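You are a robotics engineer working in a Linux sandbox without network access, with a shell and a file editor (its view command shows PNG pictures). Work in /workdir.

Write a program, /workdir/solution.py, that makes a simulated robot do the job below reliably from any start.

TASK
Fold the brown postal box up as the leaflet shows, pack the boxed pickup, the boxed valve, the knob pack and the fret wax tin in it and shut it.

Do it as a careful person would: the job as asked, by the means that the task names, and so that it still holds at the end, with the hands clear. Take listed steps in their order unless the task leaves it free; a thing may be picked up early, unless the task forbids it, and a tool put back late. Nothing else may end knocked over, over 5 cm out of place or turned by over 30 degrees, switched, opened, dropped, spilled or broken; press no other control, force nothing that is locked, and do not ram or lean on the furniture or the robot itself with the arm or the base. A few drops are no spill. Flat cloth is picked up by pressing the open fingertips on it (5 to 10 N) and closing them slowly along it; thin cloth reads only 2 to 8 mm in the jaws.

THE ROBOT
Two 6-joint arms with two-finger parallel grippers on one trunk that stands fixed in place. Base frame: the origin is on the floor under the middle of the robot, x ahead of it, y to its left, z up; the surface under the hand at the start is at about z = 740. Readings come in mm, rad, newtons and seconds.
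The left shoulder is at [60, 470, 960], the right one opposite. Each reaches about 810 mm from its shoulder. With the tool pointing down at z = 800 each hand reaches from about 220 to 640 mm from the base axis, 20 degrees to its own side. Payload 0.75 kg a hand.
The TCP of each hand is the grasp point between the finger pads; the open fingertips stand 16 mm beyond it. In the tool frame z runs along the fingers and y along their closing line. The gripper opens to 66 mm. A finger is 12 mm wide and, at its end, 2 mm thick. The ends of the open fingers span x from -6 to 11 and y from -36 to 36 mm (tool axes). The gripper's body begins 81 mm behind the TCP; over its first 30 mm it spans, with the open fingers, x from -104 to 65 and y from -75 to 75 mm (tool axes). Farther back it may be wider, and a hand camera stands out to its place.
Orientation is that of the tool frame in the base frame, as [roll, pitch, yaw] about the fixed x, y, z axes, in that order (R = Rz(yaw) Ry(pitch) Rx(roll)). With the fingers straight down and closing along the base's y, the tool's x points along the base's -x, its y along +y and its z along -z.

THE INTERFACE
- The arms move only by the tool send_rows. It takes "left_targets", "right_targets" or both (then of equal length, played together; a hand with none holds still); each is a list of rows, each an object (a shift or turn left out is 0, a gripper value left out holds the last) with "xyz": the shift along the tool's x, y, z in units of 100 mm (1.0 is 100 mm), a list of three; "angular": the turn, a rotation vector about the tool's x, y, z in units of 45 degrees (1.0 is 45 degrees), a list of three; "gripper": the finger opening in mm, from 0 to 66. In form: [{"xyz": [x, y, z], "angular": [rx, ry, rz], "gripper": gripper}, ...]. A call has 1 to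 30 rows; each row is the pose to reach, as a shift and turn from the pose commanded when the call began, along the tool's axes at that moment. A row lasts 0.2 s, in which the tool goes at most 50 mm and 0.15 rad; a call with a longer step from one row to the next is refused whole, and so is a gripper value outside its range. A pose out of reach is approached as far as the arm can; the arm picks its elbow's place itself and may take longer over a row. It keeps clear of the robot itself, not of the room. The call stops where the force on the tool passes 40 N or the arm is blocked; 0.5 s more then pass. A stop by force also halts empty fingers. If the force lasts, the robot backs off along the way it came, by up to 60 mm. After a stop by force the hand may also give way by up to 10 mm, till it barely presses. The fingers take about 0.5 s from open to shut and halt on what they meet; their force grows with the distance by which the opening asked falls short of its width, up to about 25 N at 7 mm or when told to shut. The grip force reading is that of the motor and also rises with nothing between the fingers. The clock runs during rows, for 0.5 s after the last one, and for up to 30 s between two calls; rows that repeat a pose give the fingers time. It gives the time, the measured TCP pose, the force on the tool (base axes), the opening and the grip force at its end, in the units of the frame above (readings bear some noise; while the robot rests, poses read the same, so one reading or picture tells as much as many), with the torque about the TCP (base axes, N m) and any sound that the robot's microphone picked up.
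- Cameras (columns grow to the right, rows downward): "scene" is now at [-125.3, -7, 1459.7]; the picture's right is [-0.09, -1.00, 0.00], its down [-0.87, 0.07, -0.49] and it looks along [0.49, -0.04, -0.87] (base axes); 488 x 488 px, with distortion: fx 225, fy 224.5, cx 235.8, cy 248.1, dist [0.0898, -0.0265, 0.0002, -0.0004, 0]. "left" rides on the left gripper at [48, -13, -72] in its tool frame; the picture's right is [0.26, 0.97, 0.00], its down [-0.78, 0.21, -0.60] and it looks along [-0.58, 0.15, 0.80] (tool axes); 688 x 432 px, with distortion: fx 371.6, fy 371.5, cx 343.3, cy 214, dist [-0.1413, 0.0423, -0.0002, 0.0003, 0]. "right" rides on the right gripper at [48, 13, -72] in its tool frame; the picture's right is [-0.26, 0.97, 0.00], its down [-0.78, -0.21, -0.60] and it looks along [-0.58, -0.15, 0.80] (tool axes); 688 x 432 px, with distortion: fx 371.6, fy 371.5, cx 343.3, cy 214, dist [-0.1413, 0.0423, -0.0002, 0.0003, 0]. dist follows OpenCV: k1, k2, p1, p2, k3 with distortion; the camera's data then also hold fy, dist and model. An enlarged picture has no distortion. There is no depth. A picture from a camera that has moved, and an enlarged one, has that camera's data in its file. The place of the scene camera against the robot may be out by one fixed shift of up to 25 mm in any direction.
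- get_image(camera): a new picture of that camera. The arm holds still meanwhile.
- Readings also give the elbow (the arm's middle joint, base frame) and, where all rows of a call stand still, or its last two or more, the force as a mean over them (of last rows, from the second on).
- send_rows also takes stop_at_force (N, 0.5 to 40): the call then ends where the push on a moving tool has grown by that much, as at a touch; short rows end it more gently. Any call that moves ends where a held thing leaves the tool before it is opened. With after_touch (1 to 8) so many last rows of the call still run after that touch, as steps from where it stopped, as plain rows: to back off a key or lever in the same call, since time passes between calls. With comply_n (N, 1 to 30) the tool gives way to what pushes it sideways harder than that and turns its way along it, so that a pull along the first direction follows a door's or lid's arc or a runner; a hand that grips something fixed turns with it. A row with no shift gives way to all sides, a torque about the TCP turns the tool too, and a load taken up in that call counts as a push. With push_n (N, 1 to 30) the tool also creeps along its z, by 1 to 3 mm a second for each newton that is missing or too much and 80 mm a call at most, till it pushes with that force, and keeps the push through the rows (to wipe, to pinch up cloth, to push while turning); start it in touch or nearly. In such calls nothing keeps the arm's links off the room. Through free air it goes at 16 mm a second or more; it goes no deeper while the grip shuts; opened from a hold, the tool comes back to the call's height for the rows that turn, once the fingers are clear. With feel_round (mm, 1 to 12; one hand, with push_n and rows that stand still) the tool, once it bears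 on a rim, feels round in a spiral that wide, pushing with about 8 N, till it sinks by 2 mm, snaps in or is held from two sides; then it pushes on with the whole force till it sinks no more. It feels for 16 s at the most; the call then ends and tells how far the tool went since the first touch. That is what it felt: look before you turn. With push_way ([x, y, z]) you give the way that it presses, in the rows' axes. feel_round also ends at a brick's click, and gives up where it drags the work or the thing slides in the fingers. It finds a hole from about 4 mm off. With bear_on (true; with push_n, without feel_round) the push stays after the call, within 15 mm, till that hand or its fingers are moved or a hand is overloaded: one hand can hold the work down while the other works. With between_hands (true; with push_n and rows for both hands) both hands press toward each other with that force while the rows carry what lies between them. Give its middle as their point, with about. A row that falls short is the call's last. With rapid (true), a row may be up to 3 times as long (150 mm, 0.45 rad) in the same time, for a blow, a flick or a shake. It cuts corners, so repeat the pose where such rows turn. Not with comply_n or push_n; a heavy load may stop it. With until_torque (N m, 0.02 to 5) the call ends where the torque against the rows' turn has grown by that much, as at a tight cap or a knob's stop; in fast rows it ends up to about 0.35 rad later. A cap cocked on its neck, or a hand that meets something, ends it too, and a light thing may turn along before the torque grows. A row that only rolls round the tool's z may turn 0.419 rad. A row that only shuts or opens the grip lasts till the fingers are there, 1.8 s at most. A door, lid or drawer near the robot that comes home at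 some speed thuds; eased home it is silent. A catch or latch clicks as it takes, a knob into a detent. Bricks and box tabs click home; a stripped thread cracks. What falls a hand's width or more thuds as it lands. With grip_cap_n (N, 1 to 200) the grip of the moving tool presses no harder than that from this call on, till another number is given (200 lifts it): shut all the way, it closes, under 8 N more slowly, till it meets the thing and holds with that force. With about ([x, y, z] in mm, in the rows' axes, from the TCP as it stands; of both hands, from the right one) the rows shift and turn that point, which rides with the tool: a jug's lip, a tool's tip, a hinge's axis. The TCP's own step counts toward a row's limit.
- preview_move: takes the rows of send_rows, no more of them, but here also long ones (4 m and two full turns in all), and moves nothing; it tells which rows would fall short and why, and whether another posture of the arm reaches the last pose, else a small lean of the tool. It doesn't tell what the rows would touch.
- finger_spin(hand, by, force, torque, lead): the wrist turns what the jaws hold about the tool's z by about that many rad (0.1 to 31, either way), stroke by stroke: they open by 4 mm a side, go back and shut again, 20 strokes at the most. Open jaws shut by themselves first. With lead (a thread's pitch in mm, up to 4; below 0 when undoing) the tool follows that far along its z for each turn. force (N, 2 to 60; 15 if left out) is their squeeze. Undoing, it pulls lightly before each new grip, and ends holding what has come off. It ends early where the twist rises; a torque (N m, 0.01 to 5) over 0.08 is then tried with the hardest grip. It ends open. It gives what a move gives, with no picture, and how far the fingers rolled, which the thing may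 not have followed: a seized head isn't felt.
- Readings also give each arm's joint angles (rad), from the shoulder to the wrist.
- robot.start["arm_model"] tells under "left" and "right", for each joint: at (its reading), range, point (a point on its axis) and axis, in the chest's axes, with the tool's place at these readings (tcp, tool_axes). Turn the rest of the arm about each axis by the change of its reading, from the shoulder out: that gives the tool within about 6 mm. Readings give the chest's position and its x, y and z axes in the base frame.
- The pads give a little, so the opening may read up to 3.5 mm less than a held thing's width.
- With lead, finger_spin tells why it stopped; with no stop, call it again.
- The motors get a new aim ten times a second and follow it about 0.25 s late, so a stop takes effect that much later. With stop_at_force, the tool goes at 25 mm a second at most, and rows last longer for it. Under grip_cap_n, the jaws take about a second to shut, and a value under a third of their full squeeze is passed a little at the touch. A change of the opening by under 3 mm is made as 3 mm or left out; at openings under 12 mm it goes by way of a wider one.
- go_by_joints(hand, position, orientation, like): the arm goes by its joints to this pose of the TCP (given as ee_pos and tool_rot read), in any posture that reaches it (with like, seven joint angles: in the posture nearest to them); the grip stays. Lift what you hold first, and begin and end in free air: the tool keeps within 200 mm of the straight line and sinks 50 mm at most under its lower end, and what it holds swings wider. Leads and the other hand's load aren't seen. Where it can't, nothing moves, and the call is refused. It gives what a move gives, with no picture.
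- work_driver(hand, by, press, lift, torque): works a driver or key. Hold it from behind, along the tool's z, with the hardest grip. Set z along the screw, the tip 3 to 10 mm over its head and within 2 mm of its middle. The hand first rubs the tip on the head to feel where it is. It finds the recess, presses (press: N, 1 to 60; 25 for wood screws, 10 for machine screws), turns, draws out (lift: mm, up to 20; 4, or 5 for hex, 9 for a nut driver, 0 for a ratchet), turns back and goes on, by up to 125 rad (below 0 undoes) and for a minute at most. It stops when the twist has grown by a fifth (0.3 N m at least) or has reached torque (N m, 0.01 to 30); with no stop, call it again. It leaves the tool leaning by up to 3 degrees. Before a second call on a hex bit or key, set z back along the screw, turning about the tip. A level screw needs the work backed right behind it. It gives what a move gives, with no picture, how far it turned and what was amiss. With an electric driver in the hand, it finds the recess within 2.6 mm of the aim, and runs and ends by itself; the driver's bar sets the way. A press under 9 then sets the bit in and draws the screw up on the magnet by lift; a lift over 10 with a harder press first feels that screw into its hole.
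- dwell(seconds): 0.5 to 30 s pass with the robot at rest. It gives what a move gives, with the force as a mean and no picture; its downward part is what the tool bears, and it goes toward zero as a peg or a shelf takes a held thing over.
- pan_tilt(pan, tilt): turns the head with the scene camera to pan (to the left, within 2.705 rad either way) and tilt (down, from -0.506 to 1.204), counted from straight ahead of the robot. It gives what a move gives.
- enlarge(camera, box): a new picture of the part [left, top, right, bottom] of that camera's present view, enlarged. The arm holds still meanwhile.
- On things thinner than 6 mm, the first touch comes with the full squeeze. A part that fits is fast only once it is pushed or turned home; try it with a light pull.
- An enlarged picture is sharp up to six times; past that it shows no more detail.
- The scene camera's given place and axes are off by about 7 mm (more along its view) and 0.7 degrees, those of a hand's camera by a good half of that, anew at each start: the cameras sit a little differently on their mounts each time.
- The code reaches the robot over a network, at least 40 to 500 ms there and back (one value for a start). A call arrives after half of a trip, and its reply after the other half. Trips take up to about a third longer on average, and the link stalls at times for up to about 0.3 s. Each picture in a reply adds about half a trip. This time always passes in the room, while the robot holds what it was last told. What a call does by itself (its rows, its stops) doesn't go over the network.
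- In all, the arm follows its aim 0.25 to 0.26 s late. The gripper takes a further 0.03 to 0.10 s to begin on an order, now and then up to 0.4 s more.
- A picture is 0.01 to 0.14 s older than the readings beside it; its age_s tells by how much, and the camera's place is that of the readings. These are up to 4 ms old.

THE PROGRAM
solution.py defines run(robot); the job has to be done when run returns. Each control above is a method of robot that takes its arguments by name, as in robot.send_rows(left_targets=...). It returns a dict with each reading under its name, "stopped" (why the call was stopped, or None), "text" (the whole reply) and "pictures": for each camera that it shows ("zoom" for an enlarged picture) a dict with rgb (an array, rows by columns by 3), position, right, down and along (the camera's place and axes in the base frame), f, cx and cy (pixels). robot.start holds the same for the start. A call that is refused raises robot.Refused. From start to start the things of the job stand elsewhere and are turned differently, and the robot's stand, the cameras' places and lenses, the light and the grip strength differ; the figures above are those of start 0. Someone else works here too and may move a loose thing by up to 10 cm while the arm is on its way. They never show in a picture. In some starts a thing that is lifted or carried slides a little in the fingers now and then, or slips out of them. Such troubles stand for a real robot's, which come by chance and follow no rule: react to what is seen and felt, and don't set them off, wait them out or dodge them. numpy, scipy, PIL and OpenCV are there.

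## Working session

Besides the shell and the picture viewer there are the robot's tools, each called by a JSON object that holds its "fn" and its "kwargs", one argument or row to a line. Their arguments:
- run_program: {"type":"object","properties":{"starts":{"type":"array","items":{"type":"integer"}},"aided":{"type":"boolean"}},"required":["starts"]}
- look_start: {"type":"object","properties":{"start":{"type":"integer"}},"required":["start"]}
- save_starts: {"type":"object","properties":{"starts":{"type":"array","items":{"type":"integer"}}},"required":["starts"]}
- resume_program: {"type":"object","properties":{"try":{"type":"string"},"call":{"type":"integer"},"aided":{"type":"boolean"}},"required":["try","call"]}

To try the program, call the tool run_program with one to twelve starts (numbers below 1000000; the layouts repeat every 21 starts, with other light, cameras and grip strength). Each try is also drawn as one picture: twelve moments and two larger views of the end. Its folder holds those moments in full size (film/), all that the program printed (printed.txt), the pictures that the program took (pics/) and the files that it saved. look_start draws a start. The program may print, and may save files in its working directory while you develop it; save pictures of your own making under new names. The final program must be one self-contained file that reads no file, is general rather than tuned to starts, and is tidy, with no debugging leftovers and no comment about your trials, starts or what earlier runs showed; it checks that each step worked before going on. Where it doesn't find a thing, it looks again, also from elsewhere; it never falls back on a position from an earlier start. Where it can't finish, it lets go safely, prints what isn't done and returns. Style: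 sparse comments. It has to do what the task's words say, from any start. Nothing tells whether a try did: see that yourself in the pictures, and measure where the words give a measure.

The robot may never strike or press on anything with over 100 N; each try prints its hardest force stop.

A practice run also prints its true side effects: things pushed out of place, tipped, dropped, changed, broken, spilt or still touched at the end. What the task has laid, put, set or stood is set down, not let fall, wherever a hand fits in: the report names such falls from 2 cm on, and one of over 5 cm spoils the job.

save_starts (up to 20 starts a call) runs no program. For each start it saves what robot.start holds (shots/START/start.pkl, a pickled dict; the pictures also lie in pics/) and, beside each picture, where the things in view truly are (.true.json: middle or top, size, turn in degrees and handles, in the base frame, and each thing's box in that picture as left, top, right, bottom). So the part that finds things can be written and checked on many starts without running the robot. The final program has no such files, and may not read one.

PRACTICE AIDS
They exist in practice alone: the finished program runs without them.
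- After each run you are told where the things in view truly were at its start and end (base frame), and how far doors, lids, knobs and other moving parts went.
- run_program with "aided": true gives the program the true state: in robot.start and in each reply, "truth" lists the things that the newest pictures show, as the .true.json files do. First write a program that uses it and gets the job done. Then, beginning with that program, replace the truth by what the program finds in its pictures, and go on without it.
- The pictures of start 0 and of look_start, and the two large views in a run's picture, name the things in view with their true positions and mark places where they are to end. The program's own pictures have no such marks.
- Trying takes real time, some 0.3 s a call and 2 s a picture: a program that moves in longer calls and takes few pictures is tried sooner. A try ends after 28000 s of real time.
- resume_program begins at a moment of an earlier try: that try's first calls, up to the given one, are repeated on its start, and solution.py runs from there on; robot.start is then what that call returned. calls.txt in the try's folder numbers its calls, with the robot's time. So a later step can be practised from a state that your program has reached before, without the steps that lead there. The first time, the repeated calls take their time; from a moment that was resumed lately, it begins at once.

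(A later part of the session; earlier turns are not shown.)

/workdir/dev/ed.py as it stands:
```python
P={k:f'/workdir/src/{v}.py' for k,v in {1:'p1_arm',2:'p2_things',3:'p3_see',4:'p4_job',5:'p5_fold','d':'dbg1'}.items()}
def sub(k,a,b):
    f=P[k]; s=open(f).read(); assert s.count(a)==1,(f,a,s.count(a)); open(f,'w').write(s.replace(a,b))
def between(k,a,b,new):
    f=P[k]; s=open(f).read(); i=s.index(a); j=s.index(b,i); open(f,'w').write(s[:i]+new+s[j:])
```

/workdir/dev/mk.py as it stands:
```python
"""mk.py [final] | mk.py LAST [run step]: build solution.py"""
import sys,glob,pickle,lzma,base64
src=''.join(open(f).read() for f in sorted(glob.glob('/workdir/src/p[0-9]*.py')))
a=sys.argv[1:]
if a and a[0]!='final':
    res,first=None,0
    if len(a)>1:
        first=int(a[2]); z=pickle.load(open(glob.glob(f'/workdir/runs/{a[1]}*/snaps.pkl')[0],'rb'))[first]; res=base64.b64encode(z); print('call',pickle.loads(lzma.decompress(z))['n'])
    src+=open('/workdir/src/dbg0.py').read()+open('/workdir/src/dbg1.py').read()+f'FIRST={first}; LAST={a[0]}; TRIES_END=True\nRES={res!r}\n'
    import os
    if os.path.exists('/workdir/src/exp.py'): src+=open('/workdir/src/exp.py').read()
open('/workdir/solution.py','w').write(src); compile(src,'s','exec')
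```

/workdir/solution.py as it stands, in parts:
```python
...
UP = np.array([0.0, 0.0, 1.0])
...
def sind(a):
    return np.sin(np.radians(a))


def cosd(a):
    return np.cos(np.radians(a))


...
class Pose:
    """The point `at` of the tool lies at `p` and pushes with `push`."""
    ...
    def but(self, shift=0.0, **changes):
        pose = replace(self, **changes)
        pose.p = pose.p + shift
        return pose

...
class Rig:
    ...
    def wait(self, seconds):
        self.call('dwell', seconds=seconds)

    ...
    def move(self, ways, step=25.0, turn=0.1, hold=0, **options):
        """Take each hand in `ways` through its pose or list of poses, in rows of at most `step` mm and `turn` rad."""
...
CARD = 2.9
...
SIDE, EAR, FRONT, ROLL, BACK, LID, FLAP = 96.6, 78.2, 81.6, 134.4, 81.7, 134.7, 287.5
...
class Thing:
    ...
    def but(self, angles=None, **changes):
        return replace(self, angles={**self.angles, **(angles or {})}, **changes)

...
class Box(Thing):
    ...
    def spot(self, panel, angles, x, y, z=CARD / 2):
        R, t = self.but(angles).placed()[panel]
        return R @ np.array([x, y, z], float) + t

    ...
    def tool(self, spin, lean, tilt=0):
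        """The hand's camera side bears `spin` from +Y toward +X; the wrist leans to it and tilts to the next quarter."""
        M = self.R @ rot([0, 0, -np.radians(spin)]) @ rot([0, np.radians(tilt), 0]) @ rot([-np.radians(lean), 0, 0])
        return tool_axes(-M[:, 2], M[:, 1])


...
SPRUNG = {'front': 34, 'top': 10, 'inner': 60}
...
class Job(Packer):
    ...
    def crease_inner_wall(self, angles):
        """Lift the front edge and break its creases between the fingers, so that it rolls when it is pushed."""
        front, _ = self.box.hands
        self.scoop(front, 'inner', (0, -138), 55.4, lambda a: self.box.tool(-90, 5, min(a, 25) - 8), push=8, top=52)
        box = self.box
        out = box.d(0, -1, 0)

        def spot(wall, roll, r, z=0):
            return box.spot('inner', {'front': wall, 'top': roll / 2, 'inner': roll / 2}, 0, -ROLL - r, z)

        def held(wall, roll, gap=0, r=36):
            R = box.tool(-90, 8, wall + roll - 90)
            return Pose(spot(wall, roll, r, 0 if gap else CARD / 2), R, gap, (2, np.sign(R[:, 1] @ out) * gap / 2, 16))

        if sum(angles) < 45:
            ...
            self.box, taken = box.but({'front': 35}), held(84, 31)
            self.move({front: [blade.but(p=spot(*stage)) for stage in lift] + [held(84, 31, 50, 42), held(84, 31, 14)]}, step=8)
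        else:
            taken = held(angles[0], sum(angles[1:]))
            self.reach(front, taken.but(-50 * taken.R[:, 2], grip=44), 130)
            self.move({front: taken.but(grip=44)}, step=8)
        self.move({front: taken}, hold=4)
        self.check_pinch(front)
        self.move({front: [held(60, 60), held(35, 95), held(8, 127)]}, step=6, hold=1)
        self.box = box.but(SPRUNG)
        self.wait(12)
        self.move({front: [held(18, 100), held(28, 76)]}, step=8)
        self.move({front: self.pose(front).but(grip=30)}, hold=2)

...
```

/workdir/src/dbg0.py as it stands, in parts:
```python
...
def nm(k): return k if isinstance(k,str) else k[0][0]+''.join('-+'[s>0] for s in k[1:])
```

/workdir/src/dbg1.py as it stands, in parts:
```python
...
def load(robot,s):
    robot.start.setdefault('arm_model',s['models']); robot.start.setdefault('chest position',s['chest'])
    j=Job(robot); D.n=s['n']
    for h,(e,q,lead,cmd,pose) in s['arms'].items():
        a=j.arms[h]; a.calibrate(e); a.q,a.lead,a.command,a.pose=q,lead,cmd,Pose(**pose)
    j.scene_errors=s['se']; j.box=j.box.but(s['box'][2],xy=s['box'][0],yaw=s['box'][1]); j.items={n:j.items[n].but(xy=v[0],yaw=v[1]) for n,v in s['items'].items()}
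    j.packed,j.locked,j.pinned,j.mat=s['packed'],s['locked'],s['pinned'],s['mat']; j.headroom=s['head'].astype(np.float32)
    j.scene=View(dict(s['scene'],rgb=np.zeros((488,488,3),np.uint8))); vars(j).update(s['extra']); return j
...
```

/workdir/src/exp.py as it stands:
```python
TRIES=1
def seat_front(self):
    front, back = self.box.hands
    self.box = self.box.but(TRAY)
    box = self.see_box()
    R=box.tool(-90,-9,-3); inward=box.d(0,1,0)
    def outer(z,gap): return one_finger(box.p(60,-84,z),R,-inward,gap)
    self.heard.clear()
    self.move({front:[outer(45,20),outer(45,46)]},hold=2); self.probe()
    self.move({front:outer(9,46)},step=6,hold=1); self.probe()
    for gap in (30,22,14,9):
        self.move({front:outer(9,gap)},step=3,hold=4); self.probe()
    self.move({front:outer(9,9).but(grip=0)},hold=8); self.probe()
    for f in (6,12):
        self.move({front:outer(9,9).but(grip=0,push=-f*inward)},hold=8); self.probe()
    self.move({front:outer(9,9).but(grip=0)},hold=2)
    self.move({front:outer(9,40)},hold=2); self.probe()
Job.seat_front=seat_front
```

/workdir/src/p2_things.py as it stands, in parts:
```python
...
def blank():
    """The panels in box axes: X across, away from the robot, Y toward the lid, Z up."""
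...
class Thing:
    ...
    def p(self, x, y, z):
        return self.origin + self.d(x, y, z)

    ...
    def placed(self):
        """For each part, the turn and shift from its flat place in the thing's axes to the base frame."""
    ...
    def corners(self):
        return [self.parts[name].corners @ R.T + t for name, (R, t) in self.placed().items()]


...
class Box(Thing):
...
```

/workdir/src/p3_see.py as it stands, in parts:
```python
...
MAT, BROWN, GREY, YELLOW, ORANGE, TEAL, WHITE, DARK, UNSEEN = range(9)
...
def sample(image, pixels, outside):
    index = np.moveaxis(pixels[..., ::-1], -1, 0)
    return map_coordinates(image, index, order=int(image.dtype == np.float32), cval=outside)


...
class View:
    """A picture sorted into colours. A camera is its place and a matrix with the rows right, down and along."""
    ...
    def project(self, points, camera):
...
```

```bash
cd /workdir/dev; rm ../src/exp.py; python3 - <<'E'
from ed import *
sub(5,"""return box.spot('inner', {'front': wall, 'top': roll / 2, 'inner': roll / 2}, 0, -ROLL - r, z)

        def held(wall, roll, gap=0, r=36):
            R = box.tool(-90, 8, wall + roll - 90)
            return Pose(spot(wall, roll, r, 0 if gap else CARD / 2), R, gap, (2, np.sign(R[:, 1] @ out) * gap / 2, 16))
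""","""return box.spot('inner', {'front': wall, 'top': 6, 'inner': roll - 6}, 0, -ROLL - r, z)

        def held(wall, roll, gap=0, r=36, push=0):
            R = box.tool(-90, 8, wall + roll - 90)
            return Pose(spot(wall, roll, r, 0 if gap else CARD / 2), R, gap, (2, np.sign(R[:, 1] @ out) * gap / 2, 16),
                        -push * (out * cosd(wall + roll) + UP * sind(wall + roll)))
""")
sub(5,"""        self.move({front: [held(60, 60), held(35, 95), held(8, 127)]}, step=6, hold=1)
        self.box = box.but(SPRUNG)
        self.wait(12)
        self.move({front: [held(18, 100), held(28, 76)]}, step=8)
""","""        # Pressed onto the table, the strip between the two creases stays flat and the outer crease takes the bend.
        self.move({front: [held(60, 32), held(35, 36), held(15, 42), held(2, 50)]}, step=8)
        self.move({front: [held(0, roll, push=10) for roll in (52, 70, 90, 110)]}, step=5, hold=1)
        self.probe()
        self.box = box.but(SPRUNG)
        self.wait(12)
        self.probe()
        self.move({front: [held(0, 108), held(15, 90), held(36, 72)]}, step=8)
        self.probe()
""")
sub(5,"Lift the front edge and break its creases between the fingers","Lift the front edge and break the inner wall's crease between the fingers")
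E
python3 mk.py final; sed -i 's/^        self.probe()$/        pass/' ../solution.py; cat fake2.py | head -60
```

```text
"""kinematic dry run of solution.py with clearance checks"""
import sys,pickle,json,os
exec(open('/workdir/solution.py').read()); exec(open('/workdir/src/dbg0.py').read()); exec(open('/workdir/dev/clear2.py').read())
np.set_printoptions(precision=1,suppress=True,linewidth=190)
STATE=dict(box=None,items={}); TRACE={}
_aim=Arm.aim
def _a(s,w):
    r=_aim(s,w); TRACE.setdefault(s.hand,[]).append((s.q.copy(),w.grip)); return r
Arm.aim=_a
_mv=Rig.move
def _m(s,*a,**kw):
    for h in HANDS: TRACE[h]=[(s.arms[h].q.copy(),s.pose(h).grip)]
    _mv(s,*a,**kw); out={}; n=max(len(TRACE[h]) for h in HANDS)
    for i in range(n-1,0,-2): clearances({h:handpts(s.arms[h],*TRACE[h][min(i,len(TRACE[h])-1)]) for h in HANDS},STATE['box'],STATE['items'],out)
    msg=[f'{k}:{v:.0f}' for k,v in out.items()]
    for h in HANDS:
        Q=np.array([t[0] for t in TRACE[h]])
        if len(Q)>1:
            if Q[:,1].max()>1.15 or Q[:,2].min()<0.5: msg.append(f'{h[0]}.REACH {Q[:,1].max():.2f},{Q[:,2].min():.2f}')
            if abs(Q[:,4]).min()<0.15: msg.append(f'{h[0]}.SING {abs(Q[:,4]).min():.2f}')
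            if abs(Q[:,5]).max()>2.85: msg.append(f'{h[0]}.ROLL {abs(Q[:,5]).max():.2f}')
            if abs(np.diff(Q,axis=0)).max()>0.25: msg.append(f'{h[0]}.JUMP {abs(np.diff(Q,axis=0)).max():.2f}')
            s.last[h+'_joint angles']=s.robot.cur[h+'_joint angles']=np.insert(Q[-1],2,0)
    f=sys._getframe(1); names=[]
    while f and len(names)<3 and f.f_code.co_name not in('<module>','attempt'):
        if f.f_code.co_name[0]!='_': names.append(f'{f.f_code.co_name}:{f.f_lineno}')
        f=f.f_back
    if msg: print('  ',' < '.join(names),'|',' '.join(msg))
Rig.move=_m
class Fake:
    class Refused(Exception): pass
    def __init__(s,n):
        s.start=pickle.load(open(f'/workdir/shots/{n}/start.pkl','rb')); s.start['truth']=json.load(open(f'/workdir/shots/{n}/pics/000_scene.true.json'))['things']
        s.cur=dict(s.start,text='t: 0'); s.arms={h:Arm(h,s.start) for h in HANDS}; s.rows=0; s.calls=0
    def send_rows(s,**kw):
        s.calls+=1; s.rows+=max(len(kw.get(h+'_targets',[])) for h in HANDS)
        for h in HANDS:
            p0,R0=np.zeros(3),np.eye(3)
            for r in kw.get(h+'_targets',[]):
                p,R=np.array(r['xyz'])*100,rot(np.array(r['angular'])*np.pi/4)
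                if np.linalg.norm(p-p0)>50 or np.linalg.norm(turn_between(R0,R))>0.15: print('  ROW TOO LONG')
                p0,R0=p,R
        return dict(s.cur)
    def go_by_joints(s,hand,position,orientation,like=None):
        q,e=s.arms[hand].read.inverse(np.array(position),Rotation.from_euler('xyz',orientation).as_matrix(),joints(s.cur,hand)); s.cur[hand+'_joint angles']=np.insert(q,2,0); return dict(s.cur)
    def __getattr__(s,n):
        def f(**kw):
            r=dict(s.cur); r['pictures']=dict(r['pictures'],zoom=r['pictures']['scene']); return r
        return f
if os.path.exists('/workdir/dev/stubs.py') and 'Job' in globals(): exec(open('/workdir/dev/stubs.py').read())
os.chdir('/tmp'); FAKE=Fake(int(sys.argv[1])); run(FAKE); print('calls',FAKE.calls,'rows',FAKE.rows)
```

```bash
cd /workdir/dev; echo "Bench.probe=lambda s:None" >> stubs.py; python3 mk.py final; time python3 fake2.py 25 2>&1 | grep -E "crease_inner|Fail|done|folded|calls" | cut -c1-200; cat stubs.py
```

```text
   crease_inner_wall:1214 < fold_front:1283 | HANDS l.rail-r.rail:18 r.fing-inner:-1
   crease_inner_wall:1222 < fold_front:1283 | r.fing-inner:-1
   crease_inner_wall:1223 < fold_front:1283 | r.fing-front:-1 r.fing-top:-1 r.fing-inner:-1 r.JUMP 0.27
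   crease_inner_wall:1228 < fold_front:1283 | r.fing-inner:-1 r.fing-top:-1 r.fing-front:0
The box is folded, packed and shut.
calls 316 rows 2711
def _prep(s):
    T=truth(s.robot.start); s.box=replace(true_box(T),angles={}); s.scene=View(s.robot.start['pictures']['scene'])
    for n in s.items:
        if n in T: s.items[n]=s.items[n].but(xy=T[n]['centre'][:2],yaw=np.radians(T[n]['yaw']))
        else: print('missing',n); s.items[n]=s.items[n].but(xy=(697,225),yaw=1.7)
    for h in HANDS: s.anchor(h,s.aside_pose(h).p,DOWN); s.settle(h)
    s.headroom=distances((GRID[...,0]>max(620,max(i.xy[0] for i in s.items.values() if abs(i.xy[1])<280 or i.xy[0]<500)+30))&(abs(GRID[...,1]+20)<230)|(GRID[...,1]<-600)|(GRID[...,1]>530))
class FV:
    def __init__(v,s): v.s=s
    def flat(v):
        m=(GRID[...,0]>290)&(GRID[...,0]<800)&(v.s.headroom>0)&(raster(v.s.box.corners()+[i.corners()[0] for i in v.s.items.values()])==0); return np.where(m,MAT,BROWN)
def _survey(s): s.aside(); return FV(s)
def _see(s,expected=None,doubts=None,hand=None):
    s.box=s.box.but({c:max(s.box.angles.get(c,0),16 if sys._getframe(1).f_code.co_name=='scoop' else 0) for c in doubts or {}}).but(expected); return s.box
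Job.probe=lambda s:None
def _slide(s,hand,name,xy,f=Job.slide):
    f(s,hand,name,xy); s.items[name]=s.items[name].but(xy=s.pose(hand).p[:2]); print('slid',name,s.items[name].xy)
def _carry(s,hand,name,goal,height,f=Job.carry):
    a=s.items[name].xy; c=s.plan_carry(hand,s.items[name],*goal())[0]; STATE['skip']=name; r=f(s,hand,name,goal,height); STATE['skip']=None; s.items[name]=s.items[name].but(yaw=np.arctan2(*s.pose(hand).R[1::-1,0])) if np.any(a!=s.items[name].xy) else s.items[name]; print('carry',name,a,s.items[name].xy,round(c,1),r); return r
def _drag(s,f=Job.drag): f(s); s.box=s.box.but(xy=s.box.xy+DRIFT*[1,np.sign(np.cos(s.box.yaw))])
DRIFT=np.array([float(x) for x in os.environ.get('DRIFT','0,0').split(',')])
Job.prepare=_prep; Job.survey=_survey; Job.see_box=_see; Job.find=lambda s,v,n,within=0:s.items[n]; Job.look=lambda s,h:None; Job.slide=_slide; Job.carry=_carry; Job.drag=_drag
Job.check_pinch=lambda s,h:None; Job.opening=lambda s,h:s.pose(h).grip+1 if s.pose(h).grip>1 else (s.items[STATE['skip']].size[1] if STATE.get('skip') else 2)
_m0=Rig.move
def _m1(s,*a,**k):
    STATE['box']=s.box; STATE['items']={n:i for n,i in s.items.items() if n!=STATE.get('skip')}; s.heard+=['click']*2; _m0(s,*a,**k)
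Rig.move=_m1
_steps=Job.steps
if 'ONLY' in os.environ: Job.steps=lambda s:[x for i,x in enumerate(_steps(s)) if i in eval(os.environ['ONLY'])]
if 'AT' in os.environ:
    def _sq(s): 
        g=s.work_place(); d=np.array(eval(os.environ['AT']),float); w=np.sign(np.cos(g.yaw)); s.box=s.box.but(xy=g.xy+d[:2]*[1,w],yaw=g.yaw+np.radians(d[2])*w)
    Job.square_up=_sq
if 'REC' in os.environ:
    REC={}; _m2=Rig.move; _att=Job.attempt
    def _a2(s,name,step): STATE['step']=STATE.get('step',-1)+1; return _att(s,name,step)
    def _m3(s,ways,**k):
        f=sys._getframe(1)
        while f.f_code.co_name in('reach','swing','transit'): f=f.f_back
        tag=f'{f.f_code.co_name}:{f.f_lineno}'
        for h,w in ways.items():
            for P in (w if isinstance(w,list) else [w]):
                l=s.box.local(P.tcp)
                if abs(l[1])<345 and f.f_code.co_name not in('aside','park','aim_at','drag') and not (f.f_code.co_name=='carry' and abs(l[1])>100): REC.setdefault(STATE['step'],[]).append((tag,h,l,s.box.R.T@P.R))
        _m2(s,ways,**k); pickle.dump(REC,open('/tmp/rec.pkl','wb'))
    Rig.move=_m3; Job.attempt=_a2
Bench.probe=lambda s:None
real	0m13.728s
user	0m13.493s
sys	0m0.079s
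```

```bash
cd /workdir/runs/048_start26; ls | head -80 | tr '\n' ' '; awk '/STEP 3 /{f=1} f' log.txt | grep -v "  m " | cut -c1-200 | head -70
```

```text
calls.txt film film.png log.txt pics printed.txt see_136.pkl see_150.pkl see_167.pkl see_181.pkl see_187.pkl see_191.pkl see_195.pkl see_199.pkl see_203.pkl see_207.pkl see_211.pkl see_215.pkl see_252.pkl see_258.pkl see_262.pkl see_266.pkl see_280.pkl see_286.pkl see_290.pkl see_294.pkl see_298.pkl see_302.pkl see_306.pkl see_310.pkl see_314.pkl see_331.pkl see_337.pkl see_341.pkl see_345.pkl see_349.pkl see_353.pkl see_357.pkl see_361.pkl see_365.pkl see_402.pkl see_408.pkl see_412.pkl see_416.pkl see_420.pkl see_424.pkl see_428.pkl see_432.pkl see_436.pkl snaps.pkl solution.py 150 ==== STEP 3 fold a side up t=276 cpu=20
155 SEE square_up:825<pin:801 [413.4 -31.8] -0.1 err[ 0.4 -3.1] -0.6 s+=87 e+-=-11 e++=-12 
158 SEE pin:805<fold_side:1114 [413.1 -31.7] -0.1 err[ 0.  -2.9] -0.6 s+=87 e+-=-11 e++=-12 
161 SEE pin:809<fold_side:1114 [413.7 -32.6] -0.1 err[ 0.1 -2.8] -0.5 s+=87 e+-=-11 e++=-12 
167 SEE scoop:1105<fold_side:1117 [413.8 -32.3] -0.3 err[ 0.  -2.8] -0.5 s+=87 e+-=-11 e++=-12 s-=1(15) 
181 SEE inspect:792<fold_side:1137 [419.2 -32.2] 0.9 err[ 0.1 -3.3] -0.4 s+=87 e+-=-11 e++=-12 s-=1(88) e--=-24(-17) e-+=-46(-17) 
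187 SEE scoop:1105<fold_side:1117 [412.1 -32.9] -0.9 err[ 0.6 -3.1] -0.4 s+=87 e+-=-11 e++=-12 s-=-0(88) e--=-24(-17) e-+=-46(-17) 
191 SEE scoop:1105<fold_side:1117 [412.  -33.5] -0.9 err[ 0.6 -3.1] -0.5 s+=87 e+-=-11 e++=-12 s-=-1(80) e--=-24(-17) e-+=-46(-17) 
195 SEE scoop:1105<fold_side:1117 [410.8 -33.9] -1.0 err[ 1.  -3.2] -0.4 s+=87 e+-=-11 e++=-12 s-=-2(84) e--=-24(-17) e-+=-46(-17) 
199 SEE scoop:1105<fold_side:1117 [410.6 -34.4] -1.0 err[ 0.8 -3. ] -0.4 s+=87 e+-=-11 e++=-12 s-=-2(82) e--=-24(-17) e-+=-46(-17) 
203 SEE scoop:1105<fold_side:1117 [409.8 -34.6] -0.9 err[ 0.6 -3.1] -0.4 s+=87 e+-=-11 e++=-12 s-=-3(81) e--=-24(-17) e-+=-46(-17) 
207 SEE scoop:1105<fold_side:1117 [409.3 -34.6] -0.9 err[ 0.6 -3.1] -0.4 s+=87 e+-=-11 e++=-12 s-=-2(82) e--=-24(-17) e-+=-46(-17) 
211 SEE scoop:1105<fold_side:1117 [409.4 -35.2] -1.0 err[ 0.7 -3.2] -0.3 s+=87 e+-=-11 e++=-12 s-=0(80) e--=-24(-17) e-+=-46(-17) 
215 SEE scoop:1105<fold_side:1117 [408.8 -35.3] -0.9 err[ 0.5 -3. ] -0.4 s+=87 e+-=-11 e++=-12 s-=-0(82) e--=-24(-17) e-+=-46(-17) 
215 FAILED the edge slips off the finger | fold_side:1117 scoop:1108
222 SEE square_up:825<pin:801 [407.8 -34.5] -0.7 err[ 0.4 -3.1] -0.6 s+=87 e+-=-11 e++=-12 s-=-0 e--=-24 e-+=-46 
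228 SEE clear_way:1042<square_up:828 [407.8 -34.4] -0.7 err[ 0.5 -3. ] -0.6 s+=87 e+-=-11 e++=-12 s-=-0 e--=-24(-17) e-+=-46(-17) 
228 FIND clear_way:1043<square_up:828 boxed pickup [ 382.2 -381.2] 171 true [ 383. -380.  752.] 171
228 FIND clear_way:1043<square_up:828 boxed valve [ 555.8 -451.6] 81 true [ 557. -446.  753.] 83
228 FIND clear_way:1043<square_up:828 knob pack [581.5 312.2] 149 true [579. 316. 751.] 150
228 FIND clear_way:1043<square_up:828 fret wax tin [530.4 377.5] 0 true [525. 382. 750.] 53
230 SEE drag:850<square_up:829 [407.5 -34.5] -0.7 err[ 0.1 -3.1] -0.4 s+=87 e+-=-11 e++=-12 s-=-0(80) e--=-24 e-+=-46(-17) 
234 SEE drag:863<square_up:829 [414.4 -27.5] -0.5 err[-0.2 -3. ] -0.4 s+=87 e+-=-11 e++=-12 s-=-0(80) e--=-24 e-+=-46 
242 SEE square_up:825<pin:801 [414.9 -27.1] -0.5 err[ 0.3 -3.1] -0.7 s+=87 e+-=-11 e++=-12 s-=-0 e--=-24 e-+=-46 
245 SEE pin:805<fold_side:1114 [414.8 -27.1] -0.5 err[ 0.2 -3. ] -0.6 s+=87 e+-=-11 e++=-12 s-=-0(80) e--=-24 e-+=-46(-17) 
248 SEE pin:809<fold_side:1114 [415.  -27.1] -0.5 err[ 0.1 -3.1] -0.4 s+=87 e+-=-11 e++=-12 s-=-0(80) e--=-24 e-+=-46 
252 SEE inspect:792<fold_side:1115 [414.9 -27.3] -0.5 err[ 0.1 -3.3] -0.4 s+=87 e+-=-11 e++=-12 s-=-0(80) e--=-5 e-+=-46(-17) 
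258 SEE scoop:1105<fold_side:1117 [412.6 -27.6] -0.6 err[ 0.2 -3.2] -0.3 s+=87 e+-=-11 e++=-12 s-=-0(83) e--=-5(-17) e-+=-46(-17) 
262 SEE scoop:1105<fold_side:1117 [412.3 -28.3] -0.5 err[ 0.5 -3. ] -0.5 s+=87 e+-=-11 e++=-12 s-=8(80) e--=-5(-17) e-+=-46(-17) 
266 SEE scoop:1105<fold_side:1117 [410.7 -28.7] -0.6 err[ 0.5 -3. ] -0.4 s+=87 e+-=-11 e++=-12 s-=11(84) e--=-5(-17) e-+=-46(-17) 
280 SEE inspect:792<fold_side:1137 [412.6 -28.7] -0.8 err[ 0.3 -3. ] -0.5 s+=87 e+-=-11 e++=-12 s-=-0(91) e--=-0 e-+=-15(-26) 
286 SEE scoop:1105<fold_side:1117 [409.9 -29.7] -1.1 err[ 0.7 -3.1] -0.3 s+=87 e+-=-11 e++=-12 s-=-0(85) e--=-0(-26) e-+=-15(-26) 
290 SEE scoop:1105<fold_side:1117 [409.3 -29.8] -1.1 err[ 0.5 -3.1] -0.5 s+=87 e+-=-11 e++=-12 s-=-0(80) e--=-0(-26) e-+=-15(-26) 
294 SEE scoop:1105<fold_side:1117 [409.3 -30.1] -1.1 err[ 0.5 -3.1] -0.5 s+=87 e+-=-11 e++=-12 s-=0(81) e--=-0(-26) e-+=-15(-26) 
298 SEE scoop:1105<fold_side:1117 [409.8 -30.6] -1.0 err[ 0.5 -3. ] -0.5 s+=87 e+-=-11 e++=-12 s-=0(80) e--=-0(-26) e-+=-15(-26) 
302 SEE scoop:1105<fold_side:1117 [409.7 -31.1] -1.1 err[ 0.6 -3. ] -0.5 s+=87 e+-=-11 e++=-12 s-=0(81) e--=-0(-26) e-+=-15(-26) 
306 SEE scoop:1105<fold_side:1117 [409.2 -31.2] -1.1 err[ 0.5 -2.9] -0.4 s+=87 e+-=-11 e++=-12 s-=0(80) e--=-0(-26) e-+=-15(-26) 
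310 SEE scoop:1105<fold_side:1117 [409.1 -31.6] -1.0 err[ 0.5 -3.1] -0.6 s+=87 e+-=-11 e++=-12 s-=0(80) e--=-0(-26) e-+=-15(-26) 
314 SEE scoop:1105<fold_side:1117 [409.  -31.6] -0.9 err[ 0.4 -2.9] -0.5 s+=87 e+-=-11 e++=-12 s-=0(81) e--=-0(-26) e-+=-15(-26) 
314 FAILED the edge slips off the finger | fold_side:1117 scoop:1108
321 SEE square_up:825<pin:801 [407.6 -30.8] -0.9 err[ 0.3 -3. ] -0.6 s+=87 e+-=-11 e++=-12 s-=0 e--=-0 e-+=-15 
324 SEE pin:805<fold_side:1114 [407.4 -30.7] -0.8 err[ 0. -3.] -0.5 s+=87 e+-=-11 e++=-12 s-=0(79) e--=-0 e-+=-15 
327 SEE pin:809<fold_side:1114 [407.6 -31.2] -0.9 err[ 0.1 -2.8] -0.5 s+=87 e+-=-11 e++=-12 s-=0(79) e--=-0 e-+=-15 
331 SEE inspect:792<fold_side:1115 [407.5 -31.6] -0.9 err[ 0.1 -3.1] -0.5 s+=87 e+-=-11 e++=-12 s-=-1(79) e--=-1 e-+=-13(-26) 
337 SEE scoop:1105<fold_side:1117 [406.  -31.8] -0.9 err[ 0.4 -3.1] -0.5 s+=87 e+-=-11 e++=-12 s-=0(83) e--=-1(-26) e-+=-13(-26) 
341 SEE scoop:1105<fold_side:1117 [404.9 -32.3] -1.0 err[ 0.3 -2.8] -0.6 s+=87 e+-=-11 e++=-12 s-=0(82) e--=-1(-26) e-+=-13(-26) 
345 SEE scoop:1105<fold_side:1117 [404.1 -32.8] -1.0 err[ 0.3 -3. ] -0.4 s+=87 e+-=-11 e++=-12 s-=0(82) e--=-1(-26) e-+=-13(-26) 
349 SEE scoop:1105<fold_side:1117 [403.8 -33. ] -1.0 err[ 0.2 -3.1] -0.4 s+=87 e+-=-11 e++=-12 s-=0(82) e--=-1(-26) e-+=-13(-26) 
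353 SEE scoop:1105<fold_side:1117 [403.5 -33.1] -1.0 err[ 0.2 -2.8] -0.5 s+=87 e+-=-11 e++=-12 s-=0(82) e--=-1(-26) e-+=-13(-26) 
357 SEE scoop:1105<fold_side:1117 [403.2 -33.4] -1.0 err[ 0.1 -2.9] -0.5 s+=87 e+-=-11 e++=-12 s-=0(82) e--=-1(-26) e-+=-13(-26) 
361 SEE scoop:1105<fold_side:1117 [402.5 -33.6] -1.0 err[-0. -3.] -0.6 s+=87 e+-=-11 e++=-12 s-=4(81) e--=-1(-26) e-+=-13(-26) 
365 SEE scoop:1105<fold_side:1117 [402.7 -33.9] -1.0 err[ 0.3 -3. ] -0.5 s+=87 e+-=-11 e++=-12 s-=-0(81) e--=-1(-26) e-+=-13(-26) 
365 FAILED the edge slips off the finger | fold_side:1117 scoop:1108
372 SEE square_up:825<pin:801 [401.3 -33. ] -0.9 err[ 0.5 -3.1] -0.5 s+=87 e+-=-11 e++=-12 s-=-0 e--=-1 e-+=-13 
378 SEE clear_way:1042<square_up:828 [401.3 -32.9] -0.9 err[ 0.5 -3. ] -0.6 s+=87 e+-=-11 e++=-12 s-=-0 e--=-1(-26) e-+=-13(-26) 
378 FIND clear_way:1043<square_up:828 boxed pickup [ 381.2 -380.6] 170 true [ 383. -380.  752.] 171
378 FIND clear_way:1043<square_up:828 boxed valve [ 555.7 -451.8] 81 true [ 557. -446.  753.] 83
378 FIND clear_way:1043<square_up:828 knob pack [582. 313.] 149 true [579. 316. 751.] 150
378 FIND clear_way:1043<square_up:828 fret wax tin [530.2 377.2] 0 true [525. 382. 750.] 53
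380 SEE drag:850<square_up:829 [401.1 -32.9] -0.8 err[ 0.4 -3.1] -0.4 s+=87 e+-=-11 e++=-12 s-=-0(79) e--=-1 e-+=-13(-26) 
384 SEE drag:863<square_up:829 [414.8 -26.9] -0.2 err[ 0.  -3.2] -0.5 s+=87 e+-=-11 e++=-12 s-=-0(80) e--=-1 e-+=-13 
392 SEE square_up:825<pin:801 [415.7 -27. ] -0.3 err[ 0.4 -3.3] -0.6 s+=87 e+-=-11 e++=-12 s-=-0 e--=-1 e-+=-13 
395 SEE pin:805<fold_side:1114 [415.6 -26.9] -0.2 err[ 0.1 -3.3] -0.5 s+=87 e+-=-11 e++=-12 s-=-0(80) e--=-1 e-+=-13(-26) 
398 SEE pin:809<fold_side:1114 [415.9 -27.2] -0.2 err[ 0.3 -2.9] -0.5 s+=87 e+-=-11 e++=-12 s-=-0(80) e--=-1 e-+=-13 
402 SEE inspect:792<fold_side:1115 [416.  -27.4] -0.3 err[ 0.3 -3. ] -0.5 s+=87 e+-=-11 e++=-12 s-=-0(80) e--=-2 e-+=-15(-26) 
408 SEE scoop:1105<fold_side:1117 [413.4 -27.9] -0.4 err[ 0.6 -3.2] -0.4 s+=87 e+-=-11 e++=-12 s-=-1(84) e--=-2(-26) e-+=-15(-26) 
412 SEE scoop:1105<fold_side:1117 [412.6 -28.4] -0.4 err[ 0.4 -3.1] -0.4 s+=87 e+-=-11 e++=-12 s-=-0(82) e--=-2(-26) e-+=-15(-26) 
416 SEE scoop:1105<fold_side:1117 [411.3 -28.7] -0.5 err[ 0.5 -3.1] -0.4 s+=87 e+-=-11 e++=-12 s-=-0(83) e--=-2(-26) e-+=-15(-26) 
420 SEE scoop:1105<fold_side:1117 [411.3 -29. ] -0.5 err[ 0.5 -3. ] -0.4 s+=87 e+-=-11 e++=-12 s-=-0(81) e--=-2(-26) e-+=-15(-26) 
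424 SEE scoop:1105<fold_side:1117 [410.6 -29.4] -0.6 err[ 0.4 -3.1] -0.5 s+=87 e+-=-11 e++=-12 s-=0(81) e--=-2(-26) e-+=-15(-26) 
```

```bash
cd /workdir/dev; cat > sv.py <<'E'
"""helpers for see_*.pkl"""
import sys,pickle,glob
exec(''.join(open(f).read() for f in sorted(glob.glob('/workdir/src/p[0-9]*.py')))); exec(open('/workdir/src/dbg0.py').read())
np.set_printoptions(precision=1,suppress=True,linewidth=190)
B0=Box('postal box',blank(),(BROWN,),(MAT,WHITE))
def loadsee(f):
    d=pickle.load(open(f,'rb')); vs=[]
    for png,meta,cam in d['views']:
        v=View(dict(meta,rgb=cv2.imdecode(png,1))); v.camera=cam; vs.append(v)
    d['views']=vs
    for k in('before','after','true'): d[k]=B0.but(d[k][2],xy=d[k][0],yaw=d[k][1])
    d['good']=d['true'].but(xy=d['after'].xy,yaw=d['after'].yaw)
    return d
PAL=np.array([(60,90,140),(170,120,70),(128,128,128),(255,255,0),(255,128,0),(0,200,200),(255,255,255),(0,0,0),(255,0,255)],np.uint8)
def draw(v,box=None,gain=1.0):
    im=np.clip(v.picture['rgb']*gain,0,255).astype(np.uint8).copy()
    if box is not None:
        for c in box.corners():
            n=len(c)//2; px=v.project(c[n:],v.camera)
            cv2.polylines(im,[(px*16).astype(np.int32)],True,(255,0,0),1,cv2.LINE_AA,4)
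    return im
def show(rows,h=430):
    R=[np.hstack([cv2.resize(i,(int(i.shape[1]*h/i.shape[0]),h),interpolation=cv2.INTER_AREA) for i in r]) for r in rows]; w=max(r.shape[1] for r in R)
    cv2.imwrite('/workdir/pics/m.png',np.vstack([np.pad(r,((0,0),(0,w-r.shape[1]),(0,0))) for r in R])[...,::-1])
E
python3 - <<'E'
from sv import *
d=loadsee('/workdir/runs/048_start26/see_181.pkl')
show([[draw(v,None,1.5) for v in d['views']],[PAL[v.labels] for v in d['views']]],520)
print([v.picture['rgb'].shape for v in d['views']])
E
```

```text
[(488, 488, 3), (432, 688, 3)]
```

View /workdir/pics/m.png

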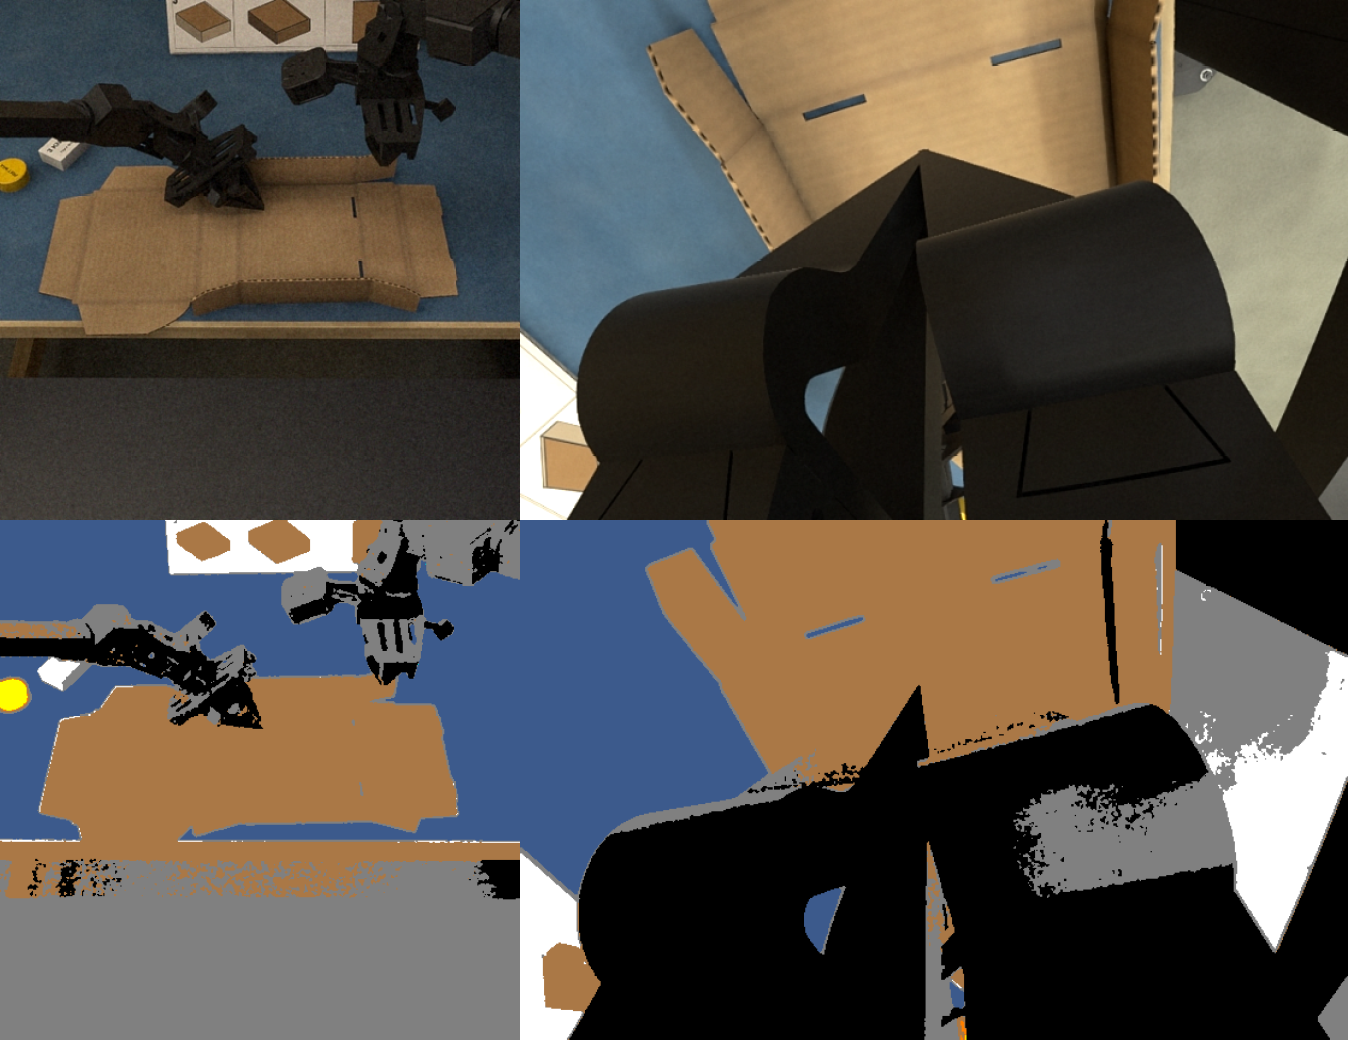

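```bash
cd /workdir/dev; cat > d1.py <<'E'
from sv import *
def profile(v,box,crease,a,b,ang):
    n=int(np.linalg.norm(np.subtract(a,b))/0.5)
    R,t=box.but({crease:ang}).placed()[crease]
    P=np.linspace(a,b,n)@R.T+t
    light=v.picture['rgb'].astype(np.float32).sum(-1)
    px=v.project(P,v.camera); return sample(light,px,0),sample(v.labels,px,UNSEEN)
fs=sorted(glob.glob('/workdir/runs/04[789]*/see_*.pkl')); print(len(fs))
k=0
for f in fs:
    d=loadsee(f)
    if len(d['views'])<2 or 'fold_side' not in d['where']: continue
    c=list(d['doubts'])[0]; sx=c[1]; t=d['true'].angles[c]
    best=[]
    for vi,v in enumerate(d['views']):
        sc=[]
        for ang in np.arange(40,105,1.0):
            I,L=profile(v,d['good'],c,(sx*149.7,-76,CARD/2),(sx*149.7,76,CARD/2),ang)
            I=np.log(I+30); x=I-cv2.GaussianBlur(I[None],(0,0),8)[0]; x=np.clip(x,-.4,.4)*(I>np.log(31))
            F=abs(np.fft.rfft(x,2048))/len(x); fr=np.fft.rfftfreq(2048,0.5); m=(fr>1/10)&(fr<1/4)
            sc.append((F[m].max(),ang,1/fr[m][F[m].argmax()]))
        s=max(sc); best.append(f'{s[1]:.0f} amp {s[0]:.3f} per {s[2]:.2f} med {np.median([x[0] for x in sc]):.3f}')
    print(f[14:],c,f"true {t:.1f} got {d['after'].angles[c]:.0f}",*best,sep=' | ')
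E
python3 d1.py
```

```text
132
048_start25/see_124.pkl | ('side', 1) | true 86.7 got 87 | 88 amp 0.144 per 7.59 med 0.004 | 88 amp 0.095 per 7.37 med 0.020
048_start25/see_155.pkl | ('side', -1) | true 89.6 got 90 | 90 amp 0.189 per 7.59 med 0.009 | 91 amp 0.118 per 7.64 med 0.013
048_start26/see_150.pkl | ('side', 1) | true 86.7 got 87 | 89 amp 0.122 per 7.64 med 0.007 | 88 amp 0.084 per 7.53 med 0.015
048_start26/see_181.pkl | ('side', -1) | true 88.1 got 1 | 88 amp 0.146 per 7.59 med 0.011 | 89 amp 0.095 per 7.53 med 0.020
048_start26/see_252.pkl | ('side', -1) | true 79.5 got -0 | 79 amp 0.140 per 7.59 med 0.013 | 81 amp 0.108 per 7.47 med 0.020
048_start26/see_280.pkl | ('side', -1) | true 90.7 got -0 | 90 amp 0.134 per 7.59 med 0.009 | 92 amp 0.092 per 7.59 med 0.021
048_start26/see_331.pkl | ('side', -1) | true 78.7 got -1 | 78 amp 0.143 per 7.59 med 0.013 | 80 amp 0.116 per 7.59 med 0.020
048_start26/see_402.pkl | ('side', -1) | true 79.8 got -0 | 80 amp 0.147 per 7.59 med 0.013 | 81 amp 0.115 per 7.59 med 0.020
048_start31/see_142.pkl | ('side', 1) | true 86.0 got 87 | 87 amp 0.107 per 7.64 med 0.002 | 87 amp 0.102 per 7.47 med 0.017
048_start31/see_173.pkl | ('side', -1) | true 89.4 got 90 | 89 amp 0.157 per 7.59 med 0.008 | 91 amp 0.163 per 7.59 med 0.010
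048_start32/see_124.pkl | ('side', 1) | true 86.8 got 87 | 88 amp 0.152 per 7.64 med 0.002 | 88 amp 0.063 per 7.42 med 0.017
048_start32/see_155.pkl | ('side', -1) | true 89.3 got 90 | 89 amp 0.193 per 7.64 med 0.008 | 91 amp 0.110 per 7.59 med 0.007
048_start33/see_128.pkl | ('side', 1) | true 85.7 got 86 | 87 amp 0.123 per 7.64 med 0.003 | 87 amp 0.090 per 7.59 med 0.016
048_start33/see_179.pkl | ('side', -1) | true 89.6 got 84 | 90 amp 0.172 per 7.64 med 0.007 | 91 amp 0.131 per 7.59 med 0.014
048_start35/see_150.pkl | ('side', 1) | true 86.2 got 87 | 88 amp 0.151 per 7.64 med 0.004 | 88 amp 0.053 per 7.42 med 0.014
048_start35/see_205.pkl | ('side', -1) | true 89.5 got 91 | 90 amp 0.196 per 7.64 med 0.007 | 92 amp 0.173 per 7.59 med 0.002
```

```bash
cd /workdir/dev; cat > d2.py <<'E'
from sv import *
def flutes(v,box,crease):
    ends=np.array([(149.7,-76),(149.7,76)]) if len(crease)==2 else np.array([(148,82),(148,118)])*(1,crease[2])
    s=np.arange(0,np.ptp(ends[:,1]),0.5)
    R,t=box.placed()[crease]
    P=np.c_[np.linspace(*ends*(crease[1],1),len(s)),np.full(len(s),CARD/2)]@R.T+t
    I=np.log(sample(v.light,v.project(P,v.camera),0)+30)
    x=np.clip(I-cv2.GaussianBlur(I[None],(0,0),8)[0],-.4,.4)
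    return abs(np.mean(x*np.exp(2j*np.pi*s/7.6)))
fs=sorted(glob.glob('/workdir/runs/04[789]*/see_*.pkl'))
for f in fs:
    d=loadsee(f); box=d['good']
    cs=[c for c in d['doubts'] if c[0] in('side','ear')]
    if not cs or ('start26' in f and int(f[-7:-4])>190): continue
    for v in d['views']: v.light=v.picture['rgb'].astype(np.float32).sum(-1)
    o=[]
    for c in cs:
        A=np.arange(0,100,1.) if c[0]=='side' else np.arange(-50,105,2.)
        S=np.array([[flutes(v,box.but({c:a}),c) for a in A] for v in d['views']]); s=S.sum(0); i=s.argmax(); t=d['true'].angles.get(c,np.nan)
        second=s[abs(A-A[i])>(8 if c[0]=='side' else 25)].max()
        o.append(f"{nm(c)} true {t:.0f} got {d['after'].angles[c]:.0f} FL {A[i]:.0f} {S[:,i].round(2).tolist()} 2nd {second:.2f}"); box=box.but({c:A[i]})
    print(f[23:].replace('.pkl',''),d['where'][:5],*o,sep=' | ')
E
python3 d2.py | cut -c1-220
```

```text
25/see_110 | scoop | s+ true 16 got 17 FL 95 [0.03] 2nd 0.02
25/see_124 | inspe | s+ true 87 got 87 FL 88 [0.14, 0.07] 2nd 0.05 | e+- true -12 got -11 FL -12 [0.06, 0.18] 2nd 0.05 | e++ true -12 got -12 FL -10 [0.12, 0.01] 2nd 0.07
25/see_141 | scoop | s- true 12 got 11 FL 12 [0.07] 2nd 0.04
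25/see_155 | inspe | s- true 90 got 90 FL 90 [0.19, 0.11] 2nd 0.02 | e-- true -24 got -16 FL -24 [0.16, 0.05] 2nd 0.05 | e-+ true -24 got -23 FL -24 [0.16, 0.01] 2nd 0.03
25/see_201 | inspe | s+ true 79 got 80 FL 80 [0.12, 0.06] 2nd 0.04 | e+- true 90 got 89 FL 90 [0.13, 0.2] 2nd 0.09
25/see_214 | inspe | s- true 81 got 81 FL 81 [0.21, 0.08] 2nd 0.02 | e-- true 90 got 88 FL 92 [0.18, 0.16] 2nd 0.07
25/see_238 | inspe | s- true 80 got 81 FL 81 [0.15, 0.11] 2nd 0.02 | e-+ true 88 got 88 FL 90 [0.18, 0.18] 2nd 0.08
25/see_251 | inspe | s+ true 80 got 80 FL 81 [0.12, 0.07] 2nd 0.04 | e++ true 87 got 89 FL 90 [0.16, 0.17] 2nd 0.06
26/see_136 | scoop | s+ true 15 got 16 FL 42 [0.02] 2nd 0.02
26/see_150 | inspe | s+ true 87 got 87 FL 88 [0.09, 0.08] 2nd 0.03 | e+- true -12 got -11 FL -10 [0.06, 0.19] 2nd 0.06 | e++ true -12 got -12 FL -10 [0.09, 0.0] 2nd 0.05
26/see_167 | scoop | s- true 15 got 1 FL 14 [0.06] 2nd 0.04
26/see_181 | inspe | s- true 88 got 1 FL 88 [0.15, 0.05] 2nd 0.03 | e-- true -17 got -24 FL -18 [0.12, 0.02] 2nd 0.07 | e-+ true -17 got -46 FL -18 [0.13, 0.0] 2nd 0.02
26/see_187 | scoop | s- true 88 got -0 FL 87 [0.06] 2nd 0.03
31/see_128 | scoop | s+ true 16 got 16 FL 93 [0.02] 2nd 0.01
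31/see_142 | inspe | s+ true 86 got 87 FL 87 [0.11, 0.1] 2nd 0.03 | e+- true -10 got -9 FL -8 [0.03, 0.2] 2nd 0.05 | e++ true nan got -10 FL -8 [0.11, 0.01] 2nd 0.07
31/see_159 | scoop | s- true 13 got 12 FL 13 [0.05] 2nd 0.03
31/see_173 | inspe | s- true 89 got 90 FL 90 [0.15, 0.12] 2nd 0.01 | e-- true -23 got -12 FL -24 [0.13, 0.05] 2nd 0.06 | e-+ true -23 got -23 FL -24 [0.13, 0.0] 2nd 0.02
31/see_235 | inspe | s+ true 78 got 79 FL 80 [0.12, 0.08] 2nd 0.04 | e+- true 89 got 88 FL 88 [0.08, 0.18] 2nd 0.07
31/see_248 | inspe | s- true 81 got 82 FL 82 [0.17, 0.1] 2nd 0.02 | e-- true 91 got 88 FL 92 [0.16, 0.16] 2nd 0.07
31/see_272 | inspe | s- true 80 got 81 FL 81 [0.14, 0.12] 2nd 0.01 | e-+ true 87 got 88 FL 90 [0.17, 0.19] 2nd 0.07
31/see_285 | inspe | s+ true 80 got 80 FL 81 [0.09, 0.09] 2nd 0.04 | e++ true 88 got 88 FL 92 [0.12, 0.17] 2nd 0.04
32/see_110 | scoop | s+ true 17 got 17 FL 92 [0.03] 2nd 0.02
32/see_124 | inspe | s+ true 87 got 87 FL 88 [0.15, 0.06] 2nd 0.02 | e+- true -12 got -12 FL -12 [0.05, 0.18] 2nd 0.05 | e++ true -12 got -13 FL -10 [0.14, 0.01] 2nd 0.05
32/see_141 | scoop | s- true 12 got 12 FL 13 [0.08] 2nd 0.04
32/see_155 | inspe | s- true 89 got 90 FL 90 [0.17, 0.09] 2nd 0.02 | e-- true -22 got -21 FL -24 [0.16, 0.04] 2nd 0.05 | e-+ true -22 got -21 FL -24 [0.17, 0.0] 2nd 0.02
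32/see_219 | inspe | s+ true 79 got 79 FL 80 [0.13, 0.06] 2nd 0.05 | e+- true 89 got 88 FL 90 [0.16, 0.13] 2nd 0.09
32/see_232 | inspe | s- true 81 got 81 FL 81 [0.2, 0.09] 2nd 0.02 | e-- true 90 got 91 FL 92 [0.18, 0.15] 2nd 0.07
32/see_256 | inspe | s- true 82 got 82 FL 82 [0.21, 0.08] 2nd 0.01 | e-+ true 86 got 88 FL 88 [0.2, 0.16] 2nd 0.08
32/see_269 | inspe | s+ true 80 got 81 FL 82 [0.14, 0.06] 2nd 0.06 | e++ true 87 got 88 FL 90 [0.15, 0.15] 2nd 0.05
33/see_110 | scoop | s+ true 6 got 6 FL 98 [0.02] 2nd 0.02
33/see_114 | scoop | s+ true 21 got 22 FL 95 [0.02] 2nd 0.02
33/see_128 | inspe | s+ true 86 got 86 FL 87 [0.12, 0.09] 2nd 0.02 | e+- true -9 got -8 FL -8 [0.03, 0.21] 2nd 0.06 | e++ true -9 got -9 FL -8 [0.12, 0.02] 2nd 0.06
33/see_165 | scoop | s- true 15 got 10 FL 15 [0.06] 2nd 0.04
33/see_179 | inspe | s- true 90 got 84 FL 90 [0.17, 0.11] 2nd 0.02 | e-- true nan got -13 FL -22 [0.15, 0.06] 2nd 0.06 | e-+ true -22 got -20 FL -24 [0.14, 0.0] 2nd 0.02
33/see_223 | inspe | s+ true 78 got 80 FL 80 [0.12, 0.05] 2nd 0.05 | e+- true 90 got 89 FL 90 [0.11, 0.21] 2nd 0.06
33/see_236 | inspe | s- true 83 got 84 FL 83 [0.18, 0.14] 2nd 0.02 | e-- true 90 got 88 FL 90 [0.12, 0.2] 2nd 0.08
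33/see_260 | inspe | s- true 81 got 84 FL 82 [0.14, 0.17] 2nd 0.02 | e-+ true 88 got 88 FL 90 [0.19, 0.18] 2nd 0.12
33/see_273 | inspe | s+ true 77 got 78 FL 79 [0.11, 0.12] 2nd 0.04 | e++ true 88 got 89 FL 92 [0.12, 0.16] 2nd 0.05
35/see_132 | scoop | s+ true 4 got 4 FL 87 [0.03] 2nd 0.02
35/see_136 | scoop | s+ true 21 got 21 FL 34 [0.03] 2nd 0.03
35/see_150 | inspe | s+ true 86 got 87 FL 88 [0.15, 0.05] 2nd 0.02 | e+- true -10 got -9 FL -10 [0.06, 0.12] 2nd 0.04 | e++ true -10 got -11 FL -12 [0.13, 0.01] 2nd 0.06
35/see_191 | scoop | s- true 11 got 11 FL 12 [0.08] 2nd 0.04
35/see_205 | inspe | s- true 90 got 91 FL 91 [0.16, 0.13] 2nd 0.01 | e-- true -23 got -22 FL -24 [0.16, 0.01] 2nd 0.08 | e-+ true -23 got -22 FL -24 [0.16, 0.08] 2nd 0.06
35/see_249 | inspe | s+ true 79 got 80 FL 80 [0.12, 0.03] 2nd 0.04 | e+- true 90 got 88 FL 90 [0.17, 0.17] 2nd 0.07
35/see_262 | inspe | s- true 81 got 83 FL 83 [0.12, 0.14] 2nd 0.02 | e-- true 89 got 89 FL 90 [0.21, 0.19] 2nd 0.08
35/see_286 | inspe | s- true 81 got 82 FL 82 [0.21, 0.05] 2nd 0.02 | e-+ true 87 got 88 FL 90 [0.18, 0.18] 2nd 0.08
35/see_299 | inspe | s+ true 80 got 80 FL 81 [0.13, 0.06] 2nd 0.05 | e++ true 88 got 88 FL 90 [0.18, 0.13] 2nd 0.06
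```

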